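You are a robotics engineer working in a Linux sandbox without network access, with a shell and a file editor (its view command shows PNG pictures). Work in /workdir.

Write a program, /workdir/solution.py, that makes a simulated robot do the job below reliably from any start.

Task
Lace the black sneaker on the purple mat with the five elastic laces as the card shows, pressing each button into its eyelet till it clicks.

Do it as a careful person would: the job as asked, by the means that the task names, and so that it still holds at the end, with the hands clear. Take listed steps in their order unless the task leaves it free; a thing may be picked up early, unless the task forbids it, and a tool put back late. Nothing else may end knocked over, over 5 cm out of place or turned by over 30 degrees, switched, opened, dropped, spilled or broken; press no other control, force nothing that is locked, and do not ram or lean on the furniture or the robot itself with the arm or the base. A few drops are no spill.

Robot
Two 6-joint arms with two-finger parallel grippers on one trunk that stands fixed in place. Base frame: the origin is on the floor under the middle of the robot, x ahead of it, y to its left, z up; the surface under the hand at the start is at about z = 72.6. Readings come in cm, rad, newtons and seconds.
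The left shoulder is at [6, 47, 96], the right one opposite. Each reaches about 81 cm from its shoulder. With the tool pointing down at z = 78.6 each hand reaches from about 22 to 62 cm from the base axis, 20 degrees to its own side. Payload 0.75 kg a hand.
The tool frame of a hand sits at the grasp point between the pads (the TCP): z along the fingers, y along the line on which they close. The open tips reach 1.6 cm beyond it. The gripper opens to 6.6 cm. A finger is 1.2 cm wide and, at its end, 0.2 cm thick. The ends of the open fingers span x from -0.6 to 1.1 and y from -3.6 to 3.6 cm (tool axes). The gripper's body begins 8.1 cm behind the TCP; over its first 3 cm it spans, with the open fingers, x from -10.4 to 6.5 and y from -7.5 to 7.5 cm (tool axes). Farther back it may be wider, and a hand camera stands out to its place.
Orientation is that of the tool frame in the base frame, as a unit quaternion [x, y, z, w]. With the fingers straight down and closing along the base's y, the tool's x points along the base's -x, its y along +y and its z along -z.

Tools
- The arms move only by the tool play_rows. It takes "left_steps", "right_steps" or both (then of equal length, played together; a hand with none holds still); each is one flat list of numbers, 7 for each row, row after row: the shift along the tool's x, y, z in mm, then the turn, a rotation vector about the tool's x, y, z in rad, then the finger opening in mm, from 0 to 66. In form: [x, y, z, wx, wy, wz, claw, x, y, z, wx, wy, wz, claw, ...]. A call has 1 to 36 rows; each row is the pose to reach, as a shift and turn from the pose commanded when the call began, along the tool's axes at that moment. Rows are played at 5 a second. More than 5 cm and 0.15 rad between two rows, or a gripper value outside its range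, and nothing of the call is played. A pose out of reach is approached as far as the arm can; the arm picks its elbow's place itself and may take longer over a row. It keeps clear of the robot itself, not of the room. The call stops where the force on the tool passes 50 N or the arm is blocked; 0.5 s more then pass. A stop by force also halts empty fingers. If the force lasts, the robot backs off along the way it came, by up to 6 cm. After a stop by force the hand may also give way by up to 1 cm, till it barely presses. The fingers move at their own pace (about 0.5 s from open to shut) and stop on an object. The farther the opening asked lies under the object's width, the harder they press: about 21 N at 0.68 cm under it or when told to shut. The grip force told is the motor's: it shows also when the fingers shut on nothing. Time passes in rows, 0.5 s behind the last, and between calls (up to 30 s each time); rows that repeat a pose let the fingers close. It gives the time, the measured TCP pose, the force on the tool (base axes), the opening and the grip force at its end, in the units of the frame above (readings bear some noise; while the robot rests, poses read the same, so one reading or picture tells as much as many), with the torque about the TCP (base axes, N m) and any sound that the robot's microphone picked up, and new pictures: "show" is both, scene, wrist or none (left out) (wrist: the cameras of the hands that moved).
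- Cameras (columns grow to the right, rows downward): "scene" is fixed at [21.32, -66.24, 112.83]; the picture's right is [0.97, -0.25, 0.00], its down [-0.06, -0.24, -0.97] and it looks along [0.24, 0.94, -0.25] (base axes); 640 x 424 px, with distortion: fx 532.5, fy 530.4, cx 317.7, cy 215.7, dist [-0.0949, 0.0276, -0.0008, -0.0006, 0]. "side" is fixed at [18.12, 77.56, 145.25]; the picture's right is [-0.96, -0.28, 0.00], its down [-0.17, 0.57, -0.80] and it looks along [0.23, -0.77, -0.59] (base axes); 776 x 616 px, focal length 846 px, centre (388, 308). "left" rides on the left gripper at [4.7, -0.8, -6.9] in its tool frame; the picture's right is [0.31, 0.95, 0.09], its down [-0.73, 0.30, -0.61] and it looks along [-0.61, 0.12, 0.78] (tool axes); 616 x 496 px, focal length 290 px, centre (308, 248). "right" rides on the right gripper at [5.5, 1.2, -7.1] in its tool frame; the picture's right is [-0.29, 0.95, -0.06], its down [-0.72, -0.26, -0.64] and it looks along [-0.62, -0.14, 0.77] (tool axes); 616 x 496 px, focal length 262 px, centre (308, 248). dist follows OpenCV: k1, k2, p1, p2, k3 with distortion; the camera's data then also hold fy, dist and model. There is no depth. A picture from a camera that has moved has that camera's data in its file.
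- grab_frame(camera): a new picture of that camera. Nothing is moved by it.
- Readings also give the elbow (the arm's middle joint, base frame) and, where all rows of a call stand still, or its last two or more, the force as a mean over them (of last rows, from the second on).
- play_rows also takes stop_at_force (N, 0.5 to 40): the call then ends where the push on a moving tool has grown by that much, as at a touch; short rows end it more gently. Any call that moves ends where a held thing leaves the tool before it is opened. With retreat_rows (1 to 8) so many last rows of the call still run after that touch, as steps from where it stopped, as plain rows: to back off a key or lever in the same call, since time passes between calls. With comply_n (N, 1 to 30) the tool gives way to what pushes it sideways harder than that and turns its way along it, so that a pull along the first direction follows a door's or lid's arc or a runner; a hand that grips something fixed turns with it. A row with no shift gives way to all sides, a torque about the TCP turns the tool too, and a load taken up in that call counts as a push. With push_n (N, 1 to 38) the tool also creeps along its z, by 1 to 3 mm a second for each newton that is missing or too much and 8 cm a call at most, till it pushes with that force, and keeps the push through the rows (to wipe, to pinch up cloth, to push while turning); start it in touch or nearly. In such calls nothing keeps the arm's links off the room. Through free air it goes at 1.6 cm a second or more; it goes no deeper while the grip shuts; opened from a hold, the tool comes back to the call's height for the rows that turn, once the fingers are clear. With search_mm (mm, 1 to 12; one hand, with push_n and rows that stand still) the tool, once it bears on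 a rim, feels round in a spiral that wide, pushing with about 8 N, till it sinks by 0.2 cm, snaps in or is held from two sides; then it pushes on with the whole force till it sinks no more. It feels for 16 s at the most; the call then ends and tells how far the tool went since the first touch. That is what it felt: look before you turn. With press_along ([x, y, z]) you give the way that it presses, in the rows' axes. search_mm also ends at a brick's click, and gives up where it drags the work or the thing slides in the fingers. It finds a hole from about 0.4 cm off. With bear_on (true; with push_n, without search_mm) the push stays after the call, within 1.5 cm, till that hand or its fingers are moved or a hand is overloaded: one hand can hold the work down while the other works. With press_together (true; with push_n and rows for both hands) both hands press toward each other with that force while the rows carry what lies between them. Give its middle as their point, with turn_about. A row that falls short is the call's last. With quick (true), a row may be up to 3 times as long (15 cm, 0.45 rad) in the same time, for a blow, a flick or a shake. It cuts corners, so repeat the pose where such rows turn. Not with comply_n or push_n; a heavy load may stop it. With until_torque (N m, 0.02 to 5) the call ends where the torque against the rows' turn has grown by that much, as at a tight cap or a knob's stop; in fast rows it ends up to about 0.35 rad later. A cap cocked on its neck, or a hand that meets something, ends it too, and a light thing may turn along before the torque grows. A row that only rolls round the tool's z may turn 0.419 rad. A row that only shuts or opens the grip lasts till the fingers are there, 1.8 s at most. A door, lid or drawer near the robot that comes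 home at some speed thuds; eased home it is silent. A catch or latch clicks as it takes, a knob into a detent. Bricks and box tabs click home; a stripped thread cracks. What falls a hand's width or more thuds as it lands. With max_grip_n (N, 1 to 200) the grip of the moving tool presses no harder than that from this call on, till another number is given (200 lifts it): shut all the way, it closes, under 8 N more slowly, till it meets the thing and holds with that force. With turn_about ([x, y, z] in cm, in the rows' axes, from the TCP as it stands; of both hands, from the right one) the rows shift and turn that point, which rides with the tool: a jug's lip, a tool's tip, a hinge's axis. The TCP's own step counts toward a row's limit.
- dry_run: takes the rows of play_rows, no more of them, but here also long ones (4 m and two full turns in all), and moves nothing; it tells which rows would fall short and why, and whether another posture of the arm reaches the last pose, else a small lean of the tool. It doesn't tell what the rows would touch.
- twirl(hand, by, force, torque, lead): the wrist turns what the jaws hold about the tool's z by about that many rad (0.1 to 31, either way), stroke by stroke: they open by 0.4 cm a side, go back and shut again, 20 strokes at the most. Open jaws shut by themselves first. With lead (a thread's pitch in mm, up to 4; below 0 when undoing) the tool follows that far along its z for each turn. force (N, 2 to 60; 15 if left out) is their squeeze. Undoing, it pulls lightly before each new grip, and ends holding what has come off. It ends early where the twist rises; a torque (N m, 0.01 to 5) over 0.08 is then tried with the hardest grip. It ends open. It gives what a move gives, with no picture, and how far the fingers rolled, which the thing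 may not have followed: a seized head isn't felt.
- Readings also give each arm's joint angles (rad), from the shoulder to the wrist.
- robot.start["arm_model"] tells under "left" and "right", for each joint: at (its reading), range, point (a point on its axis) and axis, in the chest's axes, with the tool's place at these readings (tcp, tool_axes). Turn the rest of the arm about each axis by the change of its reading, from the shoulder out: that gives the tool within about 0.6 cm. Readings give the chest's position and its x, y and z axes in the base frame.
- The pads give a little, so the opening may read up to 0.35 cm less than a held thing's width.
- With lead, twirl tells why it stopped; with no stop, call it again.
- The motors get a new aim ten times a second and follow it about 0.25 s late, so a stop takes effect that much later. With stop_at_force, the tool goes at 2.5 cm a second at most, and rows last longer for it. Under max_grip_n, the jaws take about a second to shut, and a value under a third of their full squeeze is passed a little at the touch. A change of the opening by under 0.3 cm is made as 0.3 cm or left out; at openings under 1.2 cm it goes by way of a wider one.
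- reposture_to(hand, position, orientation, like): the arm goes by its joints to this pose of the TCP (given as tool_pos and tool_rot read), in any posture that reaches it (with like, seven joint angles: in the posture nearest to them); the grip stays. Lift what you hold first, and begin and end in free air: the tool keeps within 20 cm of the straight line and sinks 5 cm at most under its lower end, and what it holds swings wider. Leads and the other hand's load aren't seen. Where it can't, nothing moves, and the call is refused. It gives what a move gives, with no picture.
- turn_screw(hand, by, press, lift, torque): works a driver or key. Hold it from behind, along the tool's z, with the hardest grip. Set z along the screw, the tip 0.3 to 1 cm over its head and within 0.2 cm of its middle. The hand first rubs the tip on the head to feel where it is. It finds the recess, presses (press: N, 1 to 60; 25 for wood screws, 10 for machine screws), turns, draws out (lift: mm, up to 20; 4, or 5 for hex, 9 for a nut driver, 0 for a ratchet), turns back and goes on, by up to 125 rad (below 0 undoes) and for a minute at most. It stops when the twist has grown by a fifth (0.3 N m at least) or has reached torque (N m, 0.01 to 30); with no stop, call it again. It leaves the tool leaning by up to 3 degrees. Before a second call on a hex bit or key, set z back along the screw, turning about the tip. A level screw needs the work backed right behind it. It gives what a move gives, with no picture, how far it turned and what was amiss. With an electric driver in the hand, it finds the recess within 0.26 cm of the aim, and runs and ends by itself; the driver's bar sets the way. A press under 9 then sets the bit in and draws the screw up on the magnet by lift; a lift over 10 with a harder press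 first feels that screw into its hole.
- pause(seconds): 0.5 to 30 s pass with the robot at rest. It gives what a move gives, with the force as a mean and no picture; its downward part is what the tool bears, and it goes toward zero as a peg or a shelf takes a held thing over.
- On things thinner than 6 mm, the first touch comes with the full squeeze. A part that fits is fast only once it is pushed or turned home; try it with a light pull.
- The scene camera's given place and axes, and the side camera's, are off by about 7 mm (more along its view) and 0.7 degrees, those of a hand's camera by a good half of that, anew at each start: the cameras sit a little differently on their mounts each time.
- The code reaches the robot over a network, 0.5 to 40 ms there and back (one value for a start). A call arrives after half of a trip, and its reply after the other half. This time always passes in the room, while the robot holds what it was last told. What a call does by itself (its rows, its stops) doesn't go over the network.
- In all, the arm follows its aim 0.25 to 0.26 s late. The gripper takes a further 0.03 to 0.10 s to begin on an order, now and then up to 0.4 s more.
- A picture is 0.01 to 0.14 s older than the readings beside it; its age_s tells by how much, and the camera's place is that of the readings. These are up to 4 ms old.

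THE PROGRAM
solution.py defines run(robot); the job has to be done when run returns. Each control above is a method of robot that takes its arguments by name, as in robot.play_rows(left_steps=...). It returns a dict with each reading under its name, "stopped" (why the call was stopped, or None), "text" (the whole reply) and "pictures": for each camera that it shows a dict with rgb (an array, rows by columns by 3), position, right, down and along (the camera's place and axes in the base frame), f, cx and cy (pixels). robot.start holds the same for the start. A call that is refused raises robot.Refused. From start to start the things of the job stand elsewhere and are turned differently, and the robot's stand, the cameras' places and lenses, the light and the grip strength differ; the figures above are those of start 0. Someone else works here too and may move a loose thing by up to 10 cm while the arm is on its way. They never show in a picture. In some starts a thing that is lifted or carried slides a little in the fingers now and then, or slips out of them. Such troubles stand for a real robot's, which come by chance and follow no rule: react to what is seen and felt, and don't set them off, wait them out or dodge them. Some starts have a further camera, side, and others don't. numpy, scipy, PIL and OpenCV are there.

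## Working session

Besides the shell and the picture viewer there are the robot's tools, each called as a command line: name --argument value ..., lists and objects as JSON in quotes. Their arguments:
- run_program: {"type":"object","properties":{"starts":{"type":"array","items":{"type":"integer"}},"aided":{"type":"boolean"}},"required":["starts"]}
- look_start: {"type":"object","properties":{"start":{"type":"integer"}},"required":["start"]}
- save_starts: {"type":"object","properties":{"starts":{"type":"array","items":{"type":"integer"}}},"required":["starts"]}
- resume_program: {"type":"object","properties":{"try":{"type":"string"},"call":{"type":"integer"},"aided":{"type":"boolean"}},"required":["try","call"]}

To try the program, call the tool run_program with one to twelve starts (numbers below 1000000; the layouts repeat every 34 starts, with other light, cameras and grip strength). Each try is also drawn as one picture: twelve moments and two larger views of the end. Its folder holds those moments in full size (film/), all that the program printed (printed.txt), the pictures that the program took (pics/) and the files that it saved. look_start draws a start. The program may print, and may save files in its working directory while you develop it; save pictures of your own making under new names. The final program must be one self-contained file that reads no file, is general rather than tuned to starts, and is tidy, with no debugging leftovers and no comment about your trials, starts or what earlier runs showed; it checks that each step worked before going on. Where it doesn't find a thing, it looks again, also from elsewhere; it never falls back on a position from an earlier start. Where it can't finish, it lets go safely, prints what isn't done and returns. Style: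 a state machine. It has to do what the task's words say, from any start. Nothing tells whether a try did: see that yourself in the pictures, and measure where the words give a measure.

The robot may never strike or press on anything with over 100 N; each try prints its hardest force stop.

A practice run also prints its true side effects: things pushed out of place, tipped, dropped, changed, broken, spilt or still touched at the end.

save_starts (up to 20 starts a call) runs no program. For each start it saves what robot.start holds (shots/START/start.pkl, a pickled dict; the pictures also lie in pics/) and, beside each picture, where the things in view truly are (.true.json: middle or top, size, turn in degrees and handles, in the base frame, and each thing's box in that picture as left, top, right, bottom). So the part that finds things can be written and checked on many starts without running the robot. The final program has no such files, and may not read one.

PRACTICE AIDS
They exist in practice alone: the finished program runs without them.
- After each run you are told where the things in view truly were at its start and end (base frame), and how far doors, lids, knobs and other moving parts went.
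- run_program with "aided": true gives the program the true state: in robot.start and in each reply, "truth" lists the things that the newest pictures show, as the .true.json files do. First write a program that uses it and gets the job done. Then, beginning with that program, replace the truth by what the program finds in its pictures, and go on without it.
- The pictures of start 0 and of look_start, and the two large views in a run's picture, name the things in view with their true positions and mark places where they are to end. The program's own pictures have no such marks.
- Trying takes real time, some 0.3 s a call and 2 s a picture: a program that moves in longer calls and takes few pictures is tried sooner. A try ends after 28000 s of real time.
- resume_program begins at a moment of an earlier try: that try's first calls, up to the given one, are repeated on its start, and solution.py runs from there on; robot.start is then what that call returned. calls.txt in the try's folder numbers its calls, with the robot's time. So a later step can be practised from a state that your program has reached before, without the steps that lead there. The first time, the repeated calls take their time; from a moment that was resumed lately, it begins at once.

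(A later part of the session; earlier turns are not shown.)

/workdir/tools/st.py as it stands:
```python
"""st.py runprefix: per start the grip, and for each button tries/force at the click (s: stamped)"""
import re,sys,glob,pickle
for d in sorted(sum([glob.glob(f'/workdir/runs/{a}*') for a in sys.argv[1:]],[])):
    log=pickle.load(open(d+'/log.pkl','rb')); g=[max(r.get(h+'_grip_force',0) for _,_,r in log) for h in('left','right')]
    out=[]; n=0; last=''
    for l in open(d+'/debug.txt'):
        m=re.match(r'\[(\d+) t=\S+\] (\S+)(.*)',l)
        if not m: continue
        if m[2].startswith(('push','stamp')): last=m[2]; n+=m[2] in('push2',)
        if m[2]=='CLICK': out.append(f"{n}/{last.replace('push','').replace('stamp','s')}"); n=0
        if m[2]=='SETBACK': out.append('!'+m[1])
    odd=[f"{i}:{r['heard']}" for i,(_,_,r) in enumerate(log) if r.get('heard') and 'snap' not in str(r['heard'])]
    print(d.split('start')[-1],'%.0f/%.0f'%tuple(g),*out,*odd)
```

run_program --starts '[103,107,114,85,86,87,88,89,90,91,92,93]' --aided true

```text
start 103: the program ran to its end; ended at 328 s after 184 calls; force stops 1, the hardest at 50 N; side effects: none; picture: runs/029_start103/film.png
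truly, at the start (base frame, cm): white elastic lace middle [51.6, 9.8, 74.2]; white lace button middle [51.9, 11.9, 74.0], turned -99.0 degrees; white lace button middle [51.3, 7.8, 74.0], turned -99.0 degrees; orange elastic lace middle [44.7, 10.9, 74.2]; orange lace button middle [45.0, 13.4, 74.0], turned -99.0 degrees; orange lace button middle [44.3, 8.4, 74.0], turned -99.0 degrees; orange elastic lace middle [55.0, 9.3, 74.2]; orange lace button middle [55.4, 11.8, 74.0], turned -99.0 degrees; orange lace button middle [54.7, 6.8, 74.0], turned -99.0 degrees; blue elastic lace middle [58.5, 8.8, 74.2]; blue lace button middle [58.9, 11.5, 74.0], turned -99.0 degrees; blue lace button middle [58.1, 6.1, 74.0], turned -99.0 degrees; blue elastic lace middle [48.1, 10.4, 74.2]; blue lace button middle [48.5, 13.0, 74.0], turned -99.0 degrees; blue lace button middle [47.7, 7.7, 74.0], turned -99.0 degrees; lasted sneaker middle [41.0, -5.9, 77.5], turned 174.0 degrees
truly, at the end (base frame, cm): white elastic lace middle [51.3, 10.0, 74.2]; white lace button middle [51.6, 12.1, 74.0], turned -98.0 degrees; white lace button middle [51.0, 7.9, 74.0], turned -98.0 degrees; orange elastic lace middle [44.4, 10.9, 74.2]; orange lace button middle [44.7, 13.5, 74.0], turned -98.0 degrees; orange lace button middle [44.0, 8.4, 74.0], turned -98.0 degrees; orange elastic lace middle [54.8, 9.5, 74.2]; orange lace button middle [55.1, 12.0, 74.0], turned -98.0 degrees; orange lace button middle [54.4, 7.0, 74.0], turned -98.0 degrees; blue elastic lace middle [42.5, -4.9, 81.7]; blue lace button middle [42.0, -2.4, 81.3], turned -50.0 degrees; blue lace button middle [42.8, -7.7, 81.3], turned -13.0 degrees; blue elastic lace middle [42.8, -4.8, 81.6]; blue lace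 button middle [44.0, -2.3, 81.7], turned -38.0 degrees; blue lace button middle [41.7, -7.3, 81.2], turned -13.0 degrees; yellow duster middle [32.4, -30.6, 72.2], its own corners [[44.2, -44.6, 72.2], [46.4, -18.9, 72.2], [20.6, -16.7, 72.2], [18.5, -42.3, 72.2]], 99% lying open
stamp: a move was stopped (stopped in row 7 (right hand): the force on the tool passed its limit at 50 N (the readings are from after the stop); the commanded pose is now the measured one)
stamp: the button does not click
stamp: the button does not click
stamp: the button does not click
stamp: the button does not click
stamp: the button does not click
Not done: the blue lace from left eyelet 4 to right eyelet 5, counted from the toe.
Not done: the orange lace from left eyelet 3 to right eyelet 2, counted from the toe.
Not done: the orange lace from left eyelet 2 to right eyelet 3, counted from the toe.
Not done: the white lace from left eyelet 1 to right eyelet 1, counted from the toe.

start 107: the program ran to its end; ended at 521 s after 242 calls; force stops 0; side effects: none; picture: runs/029_start107/film.png
truly, at the start (base frame, cm): white elastic lace middle [33.2, 16.0, 74.3]; white lace button middle [32.9, 18.1, 74.1], turned -83.0 degrees; white lace button middle [33.4, 14.0, 74.1], turned -83.0 degrees; orange elastic lace middle [26.2, 15.2, 74.3]; orange lace button middle [25.9, 17.7, 74.1], turned -83.0 degrees; orange lace button middle [26.5, 12.7, 74.1], turned -83.0 degrees; orange elastic lace middle [36.7, 16.5, 74.3]; orange lace button middle [36.4, 19.0, 74.1], turned -83.0 degrees; orange lace button middle [37.0, 13.9, 74.1], turned -83.0 degrees; blue elastic lace middle [40.1, 16.9, 74.2]; blue lace button middle [39.8, 19.6, 74.1], turned -83.0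 degrees; blue lace button middle [40.5, 14.2, 74.1], turned -83.0 degrees; blue elastic lace middle [29.7, 15.6, 74.2]; blue lace button middle [29.4, 18.3, 74.1], turned -83.0 degrees; blue lace button middle [30.0, 12.9, 74.1], turned -83.0 degrees; lasted sneaker middle [44.4, -0.4, 77.5], turned -175.0 degrees
truly, at the end (base frame, cm): white elastic lace middle [38.9, -1.1, 79.7]; white lace button middle [38.7, 0.9, 79.7], turned -82.0 degrees; white lace button middle [39.1, -3.1, 79.7], turned 78.0 degrees; orange elastic lace middle [41.7, -0.7, 80.7]; orange lace button middle [42.4, 1.7, 80.9], turned 28.0 degrees; orange lace button middle [41.1, -3.1, 80.2], turned 60.0 degrees; orange elastic lace middle [41.6, -0.9, 80.8]; orange lace button middle [40.6, 1.4, 80.2], turned -94.0 degrees; orange lace button middle [42.9, -3.1, 80.8], turned -7.0 degrees; blue elastic lace middle [45.4, -0.5, 81.8]; blue lace button middle [44.3, 1.9, 81.3], turned -55.0 degrees; blue lace button middle [46.7, -2.9, 81.7], turned 33.0 degrees; blue elastic lace middle [45.5, -0.3, 81.7]; blue lace button middle [46.3, 2.3, 81.8], turned 61.0 degrees; blue lace button middle [44.8, -3.0, 81.3], turned 0.0 degrees; yellow duster middle [37.2, -26.2, 72.3], its own corners [[51.1, -38.0, 72.3], [49.1, -12.3, 72.3], [23.2, -14.4, 72.3], [25.5, -40.0, 72.3]], 99% lying open
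All ten buttons have clicked; those in eyelets [8] could not be made out.

start 114: the program ran to its end; ended at 647 s after 336 calls; force stops 0; side effects: none; picture: runs/029_start114/film.png
truly, at the start (base frame, cm): white elastic lace middle [33.7, 18.8, 74.9]; white lace button middle [33.0, 20.8, 74.7], turned -72.0 degrees; white lace button middle [34.3, 16.8, 74.7], turned -72.0 degrees; orange elastic lace middle [27.0, 16.6, 74.9]; orange lace button middle [26.2, 19.0, 74.7], turned -72.0 degrees; orange lace button middle [27.8, 14.2, 74.7], turned -72.0 degrees; orange elastic lace middle [37.0, 19.9, 74.9]; orange lace button middle [36.2, 22.3, 74.7], turned -72.0 degrees; orange lace button middle [37.8, 17.5, 74.7], turned -72.0 degrees; blue elastic lace middle [40.3, 21.0, 74.9]; blue lace button middle [39.5, 23.6, 74.7], turned -72.0 degrees; blue lace button middle [41.2, 18.4, 74.7], turned -72.0 degrees; blue elastic lace middle [30.3, 17.7, 74.9]; blue lace button middle [29.5, 20.3, 74.7], turned -72.0 degrees; blue lace button middle [31.2, 15.1, 74.7], turned -72.0 degrees; lasted sneaker middle [39.8, 3.4, 78.2], turned -164.0 degrees
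truly, at the end (base frame, cm): white elastic lace middle [34.8, 1.3, 80.3]; white lace button middle [34.2, 3.2, 80.3], turned -69.0 degrees; white lace button middle [35.4, -0.6, 80.2], turned 40.0 degrees; orange elastic lace middle [37.5, 2.2, 81.3]; orange lace button middle [37.7, 4.7, 81.5], turned 26.0 degrees; orange lace button middle [37.3, -0.3, 80.9], turned 47.0 degrees; orange elastic lace middle [37.4, 1.9, 81.4]; orange lace button middle [35.9, 4.0, 80.8], turned -70.0 degrees; orange lace button middle [39.1, 0.0, 81.5], turned -12.0 degrees; blue elastic lace middle [41.1, 3.0, 82.4]; blue lace button middle [39.5, 5.2, 82.0], turned -58.0 degrees; blue lace button middle [42.8, 0.9, 82.3], turned 59.0 degrees; blue elastic lace middle [41.1, 3.2, 82.3]; blue lace button middle [41.4, 5.9, 82.4], turned 79.0 degrees; blue lace button middle [40.9, 0.5, 81.9], turned 10.0 degrees; lace block middle [33.6, 19.1, 73.6], turned -71.0 degrees
All ten buttons have clicked; those in eyelets [8] could not be made out.

start 85: the program ran to its end; ended at 592 s after 266 calls; force stops 0; side effects: none; picture: runs/029_start85/film.png
truly, at the start (base frame, cm): white elastic lace middle [34.8, 17.9, 75.9]; white lace button middle [34.6, 20.0, 75.7], turned -83.0 degrees; white lace button middle [35.1, 15.8, 75.7], turned -83.0 degrees; orange elastic lace middle [27.9, 17.0, 75.9]; orange lace button middle [27.6, 19.6, 75.7], turned -83.0 degrees; orange lace button middle [28.2, 14.5, 75.7], turned -83.0 degrees; orange elastic lace middle [38.3, 18.4, 75.9]; orange lace button middle [38.0, 20.9, 75.7], turned -83.0 degrees; orange lace button middle [38.6, 15.8, 75.7], turned -83.0 degrees; blue elastic lace middle [41.8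, 18.8, 75.9]; blue lace button middle [41.4, 21.5, 75.7], turned -83.0 degrees; blue lace button middle [42.1, 16.1, 75.7], turned -83.0 degrees; blue elastic lace middle [31.3, 17.5, 75.9]; blue lace button middle [31.0, 20.2, 75.7], turned -83.0 degrees; blue lace button middle [31.7, 14.8, 75.7], turned -83.0 degrees; lasted sneaker middle [42.8, 2.3, 79.1], turned -172.0 degrees
truly, at the end (base frame, cm): white elastic lace middle [37.7, 0.7, 81.3]; white lace button middle [37.4, 2.7, 81.3], turned -72.0 degrees; white lace button middle [38.1, -1.3, 81.3], turned 131.0 degrees; orange elastic lace middle [40.5, 1.3, 82.2]; orange lace button middle [41.0, 3.8, 82.4], turned 35.0 degrees; orange lace button middle [40.1, -1.1, 81.8], turned -48.0 degrees; orange elastic lace middle [40.5, 1.1, 82.4]; orange lace button middle [39.2, 3.3, 81.8], turned -75.0 degrees; orange lace button middle [41.9, -1.0, 82.3], turned -73.0 degrees; blue elastic lace middle [44.2, 1.8, 83.4]; blue lace button middle [42.8, 4.2, 83.0], turned -56.0 degrees; blue lace button middle [45.7, -0.5, 83.3], turned 10.0 degrees; blue elastic lace middle [44.2, 2.0, 83.3]; blue lace button middle [44.8, 4.6, 83.4], turned -46.0 degrees; blue lace button middle [43.7, -0.7, 82.9], turned -72.0 degrees; lace block middle [34.8, 18.0, 74.6], turned -82.0 degrees
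pick: the block is not where it was
All ten buttons have clicked and are seen in their eyelets.

start 86: the program ran to its end; ended at 572 s after 281 calls; force stops 0; side effects: none; picture: runs/029_start86/film.png
truly, at the start (base frame, cm): white elastic lace middle [52.4, 10.0, 75.4]; white lace button middle [52.6, 12.1, 75.2], turned -96.0 degrees; white lace button middle [52.1, 7.9, 75.2], turned -96.0 degrees; orange elastic lace middle [45.4, 10.8, 75.4]; orange lace button middle [45.7, 13.3, 75.2], turned -96.0 degrees; orange lace button middle [45.1, 8.3, 75.2], turned -96.0 degrees; orange elastic lace middle [55.8, 9.6, 75.4]; orange lace button middle [56.1, 12.2, 75.2], turned -96.0 degrees; orange lace button middle [55.6, 7.1, 75.2], turned -96.0 degrees; blue elastic lace middle [59.3, 9.2, 75.4]; blue lace button middle [59.6, 11.9, 75.2], turned -96.0 degrees; blue lace button middle [59.0, 6.5, 75.2], turned -96.0 degrees; blue elastic lace middle [48.9, 10.4, 75.4]; blue lace button middle [49.2, 13.1, 75.2], turned -96.0 degrees; blue lace button middle [48.6, 7.7, 75.2], turned -96.0 degrees; lasted sneaker middle [39.5, -6.3, 78.7], turned 179.0 degrees
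truly, at the end (base frame, cm): white elastic lace middle [34.1, -6.4, 80.9]; white lace button middle [34.2, -4.3, 80.8], turned -82.0 degrees; white lace button middle [34.1, -8.4, 80.8], turned -32.0 degrees; orange elastic lace middle [37.0, -6.3, 81.8]; orange lace button middle [38.0, -4.0, 81.9], turned -86.0 degrees; orange lace button middle [36.1, -8.6, 81.4], turned -6.0 degrees; orange elastic lace middle [36.9, -6.5, 81.9]; orange lace button middle [36.0, -4.1, 81.4], turned -83.0 degrees; orange lace button middle [37.9, -8.8, 81.9], turned -8.0 degrees; blue elastic lace middle [40.7, -6.5, 83.0]; blue lace button middle [39.8, -3.9, 82.6], turned -69.0 degrees; blue lace button middle [41.7, -9.0, 82.8], turned 20.0 degrees; blue elastic lace middle [40.7, -6.4, 82.8]; blue lace button middle [41.8, -3.9, 82.9], turned -51.0 degrees; blue lace button middle [39.7, -9.0, 82.5], turned -8.0 degrees; yellow duster middle [35.1, -29.0, 73.4], its own corners [[47.8, -42.2, 73.5], [48.4, -16.4, 73.5], [22.5, -15.9, 73.5], [22.0, -41.5, 73.5]], 99% lying open
All ten buttons have clicked and are seen in their eyelets.

start 87: the program ran to its end; ended at 628 s after 322 calls; force stops 0; side effects: none; picture: runs/029_start87/film.png
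truly, at the start (base frame, cm): white elastic lace middle [42.6, 6.8, 74.1]; white lace button middle [41.7, 8.7, 73.9], turned -66.0 degrees; white lace button middle [43.5, 4.9, 73.9], turned -66.0 degrees; orange elastic lace middle [36.2, 3.9, 74.1]; orange lace button middle [35.2, 6.2, 73.9], turned -66.0 degrees; orange lace button middle [37.3, 1.6, 73.9], turned -66.0 degrees; orange elastic lace middle [45.8, 8.2, 74.1]; orange lace button middle [44.7, 10.5, 73.9], turned -66.0 degrees; orange lace button middle [46.8, 5.9, 73.9], turned -66.0 degrees; blue elastic lace middle [49.0, 9.7, 74.1]; blue lace button middle [47.9, 12.1, 73.9], turned -66.0 degrees; blue lace button middle [50.1, 7.2, 73.9], turned -66.0 degrees; blue elastic lace middle [39.4, 5.3, 74.1]; blue lace button middle [38.3, 7.8, 73.9], turned -66.0 degrees; blue lace button middle [40.5, 2.9, 73.9], turned -66.0 degrees; lasted sneaker middle [46.6, -10.0, 77.3], turned -168.0 degrees
truly, at the end (base frame, cm): white elastic lace middle [41.5, -10.9, 79.7]; white lace button middle [41.0, -8.9, 79.5], turned -88.0 degrees; white lace button middle [41.9, -12.9, 79.5], turned 16.0 degrees; orange elastic lace middle [44.2, -10.3, 80.5]; orange lace button middle [44.7, -7.8, 80.6], turned -76.0 degrees; orange lace button middle [43.8, -12.7, 80.1], turned 29.0 degrees; orange elastic lace middle [44.2, -10.5, 80.6]; orange lace button middle [42.8, -8.3, 80.1], turned -69.0 degrees; orange lace button middle [45.6, -12.5, 80.5], turned -2.0 degrees; blue elastic lace middle [47.9, -9.8, 81.6]; blue lace button middle [46.5, -7.4, 81.1], turned -43.0 degrees; blue lace button middle [49.4, -12.0, 81.5], turned 25.0 degrees; blue elastic lace middle [47.9, -9.5, 81.5]; blue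 lace button middle [48.4, -6.8, 81.6], turned -19.0 degrees; blue lace button middle [47.4, -12.2, 81.0], turned 38.0 degrees; lasted sneaker middle [46.9, -9.8, 77.3], turned -169.0 degrees
catch: the hanging button is not in sight
catch: the hanging button is not in sight
All ten buttons have clicked and are seen in their eyelets.

start 88: the program ran to its end; ended at 694 s after 345 calls; force stops 0; side effects: none; picture: runs/029_start88/film.png
truly, at the start (base frame, cm): white elastic lace middle [39.2, 15.6, 75.6]; white lace button middle [39.0, 17.7, 75.4], turned -85.0 degrees; white lace button middle [39.3, 13.5, 75.4], turned -85.0 degrees; orange elastic lace middle [32.2, 15.0, 75.6]; orange lace button middle [32.0, 17.6, 75.4], turned -85.0 degrees; orange lace button middle [32.4, 12.5, 75.4], turned -85.0 degrees; orange elastic lace middle [42.6, 15.9, 75.6]; orange lace button middle [42.4, 18.4, 75.4], turned -85.0 degrees; orange lace button middle [42.9, 13.4, 75.4], turned -85.0 degrees; blue elastic lace middle [46.1, 16.2, 75.6]; blue lace button middle [45.9, 18.9, 75.4], turned -85.0 degrees; blue lace button middle [46.4, 13.5, 75.4], turned -85.0 degrees; blue elastic lace middle [35.7, 15.3, 75.6]; blue lace button middle [35.4, 18.0, 75.4], turned -85.0 degrees; blue lace button middle [35.9, 12.6, 75.4], turned -85.0 degrees; lasted sneaker middle [43.1, -1.6, 78.9], turned -174.0 degrees
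truly, at the end (base frame, cm): white elastic lace middle [37.8, -2.3, 81.1]; white lace button middle [37.7, -0.2, 81.0], turned -81.0 degrees; white lace button middle [38.1, -4.3, 81.0], turned -61.0 degrees; orange elastic lace middle [40.7, -1.9, 82.0]; orange lace button middle [41.4, 0.5, 82.1], turned -81.0 degrees; orange lace button middle [40.0, -4.3, 81.7], turned -52.0 degrees; orange elastic lace middle [40.6, -2.1, 82.1]; orange lace button middle [39.5, 0.2, 81.5], turned -80.0 degrees; orange lace button middle [41.8, -4.3, 82.1], turned -127.0 degrees; blue elastic lace middle [44.4, -1.7, 83.1]; blue lace button middle [43.2, 0.7, 82.7], turned -61.0 degrees; blue lace button middle [45.6, -4.1, 83.0], turned -28.0 degrees; blue elastic lace middle [44.4, -1.6, 83.0]; blue lace button middle [45.2, 1.0, 83.1], turned -49.0 degrees; blue lace button middle [43.7, -4.2, 82.6], turned -76.0 degrees; yellow duster middle [39.4, -27.6, 73.6], its own corners [[53.5, -39.3, 73.7], [51.2, -13.6, 73.6], [25.3, -16.1, 73.6], [27.9, -41.6, 73.6]], 99% lying open
All ten buttons have clicked and are seen in their eyelets.

start 89: the program ran to its end; ended at 579 s after 296 calls; force stops 0; side effects: none; picture: runs/029_start89/film.png
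truly, at the start (base frame, cm): white elastic lace middle [47.5, 4.0, 75.4]; white lace button middle [47.1, 6.1, 75.2], turned -79.0 degrees; white lace button middle [47.9, 2.0, 75.2], turned -79.0 degrees; orange elastic lace middle [40.6, 2.7, 75.4]; orange lace button middle [40.1, 5.3, 75.2], turned -79.0 degrees; orange lace button middle [41.1, 0.2, 75.2], turned -79.0 degrees; orange elastic lace middle [50.9, 4.7, 75.4]; orange lace button middle [50.4, 7.2, 75.2], turned -79.0 degrees; orange lace button middle [51.4, 2.2, 75.2], turned -79.0 degrees; blue elastic lace middle [54.4, 5.3, 75.4]; blue lace button middle [53.9, 8.0, 75.2], turned -79.0 degrees; blue lace button middle [54.9, 2.7, 75.2], turned -79.0 degrees; blue elastic lace middle [44.0, 3.4, 75.4]; blue lace button middle [43.5, 6.1, 75.2], turned -79.0 degrees; blue lace button middle [44.5, 0.7, 75.2], turned -79.0 degrees; lasted sneaker middle [46.7, -14.5, 78.6], turned -172.0 degrees
truly, at the end (base frame, cm): white elastic lace middle [41.4, -16.0, 81.0]; white lace button middle [41.2, -14.0, 80.8], turned -113.0 degrees; white lace button middle [41.8, -18.0, 80.9], turned -18.0 degrees; orange elastic lace middle [44.3, -15.5, 81.8]; orange lace button middle [44.9, -13.1, 81.9], turned -99.0 degrees; orange lace button middle [43.7, -18.0, 81.4], turned -6.0 degrees; orange elastic lace middle [44.2, -15.7, 81.9]; orange lace button middle [43.0, -13.5, 81.3], turned -111.0 degrees; orange lace button middle [45.5, -17.9, 81.9], turned -53.0 degrees; blue elastic lace middle [48.0, -15.2, 82.9]; blue lace button middle [46.7, -12.8, 82.5], turned -67.0 degrees; blue lace button middle [49.3, -17.5, 82.8], turned 5.0 degrees; blue elastic lace middle [48.0, -15.0, 82.8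]; blue lace button middle [48.6, -12.3, 83.0], turned -59.0 degrees; blue lace button middle [47.4, -17.7, 82.4], turned 29.0 degrees; lasted sneaker middle [47.0, -15.2, 78.6], turned -172.0 degrees
All ten buttons have clicked and are seen in their eyelets.

start 90: the program ran to its end; ended at 594 s after 309 calls; force stops 0; side effects: none; picture: runs/029_start90/film.png
truly, at the start (base frame, cm): white elastic lace middle [36.1, 11.1, 75.9]; white lace button middle [36.4, 13.1, 75.6], turned -99.0 degrees; white lace button middle [35.8, 9.0, 75.6], turned -99.0 degrees; orange elastic lace middle [29.2, 12.1, 75.8]; orange lace button middle [29.6, 14.7, 75.6], turned -99.0 degrees; orange lace button middle [28.8, 9.6, 75.6], turned -99.0 degrees; orange elastic lace middle [39.5, 10.5, 75.8]; orange lace button middle [39.9, 13.0, 75.6], turned -99.0 degrees; orange lace button middle [39.1, 8.0, 75.6], turned -99.0 degrees; blue elastic lace middle [43.0, 10.0, 75.8]; blue lace button middle [43.4, 12.7, 75.6], turned -99.0 degrees; blue lace button middle [42.6, 7.3, 75.6], turned -99.0 degrees; blue elastic lace middle [32.6, 11.6, 75.8]; blue lace button middle [33.0, 14.3, 75.6], turned -99.0 degrees; blue lace button middle [32.2, 8.9, 75.6], turned -99.0 degrees; lasted sneaker middle [43.5, -7.3, 79.1], turned 176.0 degrees
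truly, at the end (base frame, cm): white elastic lace middle [38.2, -7.1, 81.3]; white lace button middle [38.3, -5.1, 81.3], turned -103.0 degrees; white lace button middle [38.1, -9.1, 81.3], turned 51.0 degrees; orange elastic lace middle [41.1, -7.2, 82.2]; orange lace button middle [42.2, -4.9, 82.4], turned -2.0 degrees; orange lace button middle [40.1, -9.5, 81.8], turned 25.0 degrees; orange elastic lace middle [41.0, -7.4, 82.4]; orange lace button middle [40.2, -5.0, 81.8], turned -88.0 degrees; orange lace button middle [41.8, -9.7, 82.4], turned -1.0 degrees; blue elastic lace middle [44.7, -7.6, 83.4]; blue lace button middle [44.0, -5.0, 83.0], turned -82.0 degrees; blue lace button middle [45.6, -10.1, 83.3], turned 38.0 degrees; blue elastic lace middle [44.8, -7.5, 83.3]; blue lace button middle [46.0, -5.0, 83.3], turned -67.0 degrees; blue lace button middle [43.7, -10.0, 82.9], turned 6.0 degrees; yellow duster middle [32.8, -30.7, 73.9], its own corners [[44.6, -44.6, 73.9], [46.8, -18.9, 73.9], [20.9, -16.8, 73.9], [19.0, -42.4, 73.9]], 99% lying open
All ten buttons have clicked; those in eyelets [8] could not be made out.

start 91: the program ran to its end; ended at 574 s after 292 calls; force stops 0; side effects: none; picture: runs/029_start91/film.png
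truly, at the start (base frame, cm): white elastic lace middle [40.8, 14.2, 74.9]; white lace button middle [40.7, 16.3, 74.7], turned -87.0 degrees; white lace button middle [40.9, 12.1, 74.7], turned -87.0 degrees; orange elastic lace middle [33.8, 13.9, 74.9]; orange lace button middle [33.7, 16.4, 74.7], turned -87.0 degrees; orange lace button middle [33.9, 11.3, 74.7], turned -87.0 degrees; orange elastic lace middle [44.3, 14.4, 74.9]; orange lace button middle [44.1, 16.9, 74.7], turned -87.0 degrees; orange lace button middle [44.4, 11.8, 74.7], turned -87.0 degrees; blue elastic lace middle [47.8, 14.5, 74.9]; blue lace button middle [47.6, 17.3, 74.7], turned -87.0 degrees; blue lace button middle [47.9, 11.8, 74.7], turned -87.0 degrees; blue elastic lace middle [37.3, 14.0, 74.9]; blue lace button middle [37.1, 16.7, 74.7], turned -87.0 degrees; blue lace button middle [37.4, 11.3, 74.7], turned -87.0 degrees; lasted sneaker middle [44.6, -1.6, 78.2], turned -173.0 degrees
truly, at the end (base frame, cm): white elastic lace middle [39.6, -2.4, 80.4]; white lace button middle [39.3, -0.4, 80.3], turned -78.0 degrees; white lace button middle [39.9, -4.4, 80.3], turned 66.0 degrees; orange elastic lace middle [42.4, -1.9, 81.3]; orange lace button middle [43.0, 0.5, 81.6], turned -81.0 degrees; orange lace button middle [41.8, -4.4, 80.9], turned 41.0 degrees; orange elastic lace middle [42.3, -2.1, 81.5]; orange lace button middle [41.1, 0.1, 80.9], turned -78.0 degrees; orange lace button middle [43.6, -4.3, 81.4], turned 30.0 degrees; blue elastic lace middle [46.1, -1.6, 82.4]; blue lace button middle [44.8, 0.8, 82.0], turned -86.0 degrees; blue lace button middle [47.4, -3.9, 82.3], turned 91.0 degrees; blue elastic lace middle [46.1, -1.4, 82.3]; blue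 lace button middle [46.8, 1.2, 82.4], turned -40.0 degrees; blue lace button middle [45.5, -4.1, 81.9], turned 70.0 degrees; yellow duster middle [39.1, -27.0, 72.9], its own corners [[53.2, -38.8, 73.0], [51.0, -13.1, 73.0], [25.2, -15.3, 73.0], [27.5, -40.9, 73.0]], 99% lying open
All ten buttons have clicked and are seen in their eyelets.

start 92: the program ran to its end; ended at 608 s after 314 calls; force stops 0; side effects: none; picture: runs/029_start92/film.png
truly, at the start (base frame, cm): white elastic lace middle [34.1, 9.5, 75.7]; white lace button middle [34.3, 11.5, 75.4], turned -93.0 degrees; white lace button middle [34.0, 7.4, 75.4], turned -93.0 degrees; orange elastic lace middle [27.2, 9.9, 75.6]; orange lace button middle [27.3, 12.4, 75.4], turned -93.0 degrees; orange lace button middle [27.0, 7.3, 75.4], turned -93.0 degrees; orange elastic lace middle [37.6, 9.2, 75.6]; orange lace button middle [37.8, 11.8, 75.4], turned -93.0 degrees; orange lace button middle [37.5, 6.7, 75.4], turned -93.0 degrees; blue elastic lace middle [41.1, 9.0, 75.6]; blue lace button middle [41.3, 11.8, 75.4], turned -93.0 degrees; blue lace button middle [41.0, 6.3, 75.4], turned -93.0 degrees; blue elastic lace middle [30.7, 9.7, 75.6]; blue lace button middle [30.8, 12.4, 75.4], turned -93.0 degrees; blue lace button middle [30.5, 6.9, 75.4], turned -93.0 degrees; lasted sneaker middle [40.2, -7.7, 78.9], turned 177.0 degrees
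truly, at the end (base frame, cm): white elastic lace middle [34.9, -7.8, 81.2]; white lace button middle [35.0, -5.8, 81.1], turned -90.0 degrees; white lace button middle [34.8, -9.9, 81.0], turned 58.0 degrees; orange elastic lace middle [37.8, -7.8, 82.1]; orange lace button middle [38.8, -5.6, 82.3], turned 7.0 degrees; orange lace button middle [36.8, -10.2, 81.7], turned 51.0 degrees; orange elastic lace middle [37.6, -8.0, 82.2]; orange lace button middle [36.9, -5.6, 81.6], turned -89.0 degrees; orange lace button middle [38.6, -10.4, 82.1], turned 8.0 degrees; blue elastic lace middle [41.4, -8.2, 83.2]; blue lace button middle [40.7, -5.6, 82.7], turned -69.0 degrees; blue lace button middle [42.4, -10.8, 83.1], turned 55.0 degrees; blue elastic lace middle [41.5, -8.1, 83.0]; blue lace button middle [42.7, -5.6, 83.2], turned -64.0 degrees; blue lace button middle [40.4, -10.6, 82.7], turned 10.0 degrees; yellow duster middle [32.9, -32.2, 73.7], its own corners [[45.3, -45.6, 73.7], [46.5, -19.9, 73.7], [20.6, -18.7, 73.7], [19.5, -44.4, 73.7]], 99% lying open
stamp: the button does not click
All ten buttons have clicked and are seen in their eyelets.

start 93: the program ran to its end; ended at 553 s after 259 calls; force stops 0; side effects: none; picture: runs/029_start93/film.png
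truly, at the start (base frame, cm): white elastic lace middle [42.1, 15.9, 75.3]; white lace button middle [41.7, 18.0, 75.1], turned -80.0 degrees; white lace button middle [42.5, 13.9, 75.1], turned -80.0 degrees; orange elastic lace middle [35.2, 14.7, 75.3]; orange lace button middle [34.7, 17.2, 75.1], turned -80.0 degrees; orange lace button middle [35.6, 12.2, 75.1], turned -80.0 degrees; orange elastic lace middle [45.5, 16.5, 75.3]; orange lace button middle [45.1, 19.1, 75.1], turned -80.0 degrees; orange lace button middle [46.0, 14.0, 75.1], turned -80.0 degrees; blue elastic lace middle [49.0, 17.2, 75.3]; blue lace button middle [48.5, 19.8, 75.1], turned -80.0 degrees; blue lace button middle [49.5, 14.5, 75.1], turned -80.0 degrees; blue elastic lace middle [38.6, 15.3, 75.3]; blue lace button middle [38.2, 18.0, 75.1], turned -80.0 degrees; blue lace button middle [39.1, 12.6, 75.1], turned -80.0 degrees; lasted sneaker middle [42.3, 0.5, 78.6], turned -170.0 degrees
truly, at the end (base frame, cm): white elastic lace middle [37.0, -0.7, 80.8]; white lace button middle [36.7, 1.3, 80.7], turned -65.0 degrees; white lace button middle [37.4, -2.7, 80.7], turned 27.0 degrees; orange elastic lace middle [39.8, -0.1, 81.7]; orange lace button middle [40.3, 2.3, 81.9], turned -70.0 degrees; orange lace button middle [39.4, -2.6, 81.3], turned 76.0 degrees; orange elastic lace middle [39.7, -0.3, 81.8]; orange lace button middle [38.5, 1.8, 81.2], turned -65.0 degrees; orange lace button middle [41.1, -2.4, 81.8], turned 15.0 degrees; blue elastic lace middle [43.5, 0.4, 82.8]; blue lace button middle [42.1, 2.7, 82.4], turned -59.0 degrees; blue lace button middle [45.0, -1.9, 82.7], turned 108.0 degrees; blue elastic lace middle [43.5, 0.5, 82.7]; blue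 lace button middle [44.1, 3.2, 82.8], turned -43.0 degrees; blue lace button middle [43.0, -2.2, 82.4], turned 17.0 degrees; yellow duster middle [42.3, -23.7, 73.3], its own corners [[57.4, -33.9, 73.4], [52.6, -8.6, 73.3], [27.1, -13.5, 73.3], [32.1, -38.7, 73.3]], 99% lying open
All ten buttons have clicked and are seen in their eyelets.
```

```bash
cd /workdir; python3 tools/st.py 029; grep -c 'STATE regrip' runs/029*/debug.txt | sed 's/.*start//; s/.debug.txt//' | tr '\n' ' '
```

```text
103 34/34 1/26 1/26 1/22 !138 !148 !158 !164 !171 !178
107 23/23 1/10 1/10 1/10 1/14 1/10 1/10 1/10 1/10 1/10 1/10
114 32/32 1/14 1/18 1/14 2/s14 1/14 1/s14 1/14 1/18 1/18 2/s24
85 26/26 !6 1/14 1/14 1/14 1/18 1/14 1/14 1/14 1/14 1/14 1/14
86 29/29 2/18 1/18 1/14 2/18 1/14 1/22 1/14 1/18 1/30 1/14
87 24/24 !15 !21 1/22 1/22 1/18 1/22 2/22 1/18 2/s8 1/22 1/26 1/26
88 34/34 1/30 1/30 1/22 3/s20 1/26 1/30 1/30 1/26 2/22 1/26
89 34/34 2/22 1/s28 1/14 1/26 1/22 1/18 1/34 1/22 1/18 1/14
90 28/28 1/22 1/22 2/26 2/30 1/34 2/22 1/22 1/22 2/14 1/22
91 34/34 1/34 1/22 1/s20 2/18 1/18 1/22 1/18 1/18 1/22 1/26
92 29/29 1/26 1/22 1/22 !144 3/s14 1/18 1/22 1/18 1/22 1/22 1/22
93 34/34 1/18 1/14 1/18 2/14 1/14 1/14 1/22 1/22 1/18 1/18
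103:0 107:0 114:0 85:1 86:0 87:0 88:2 89:0 90:0 91:0 92:0 93:0 
```

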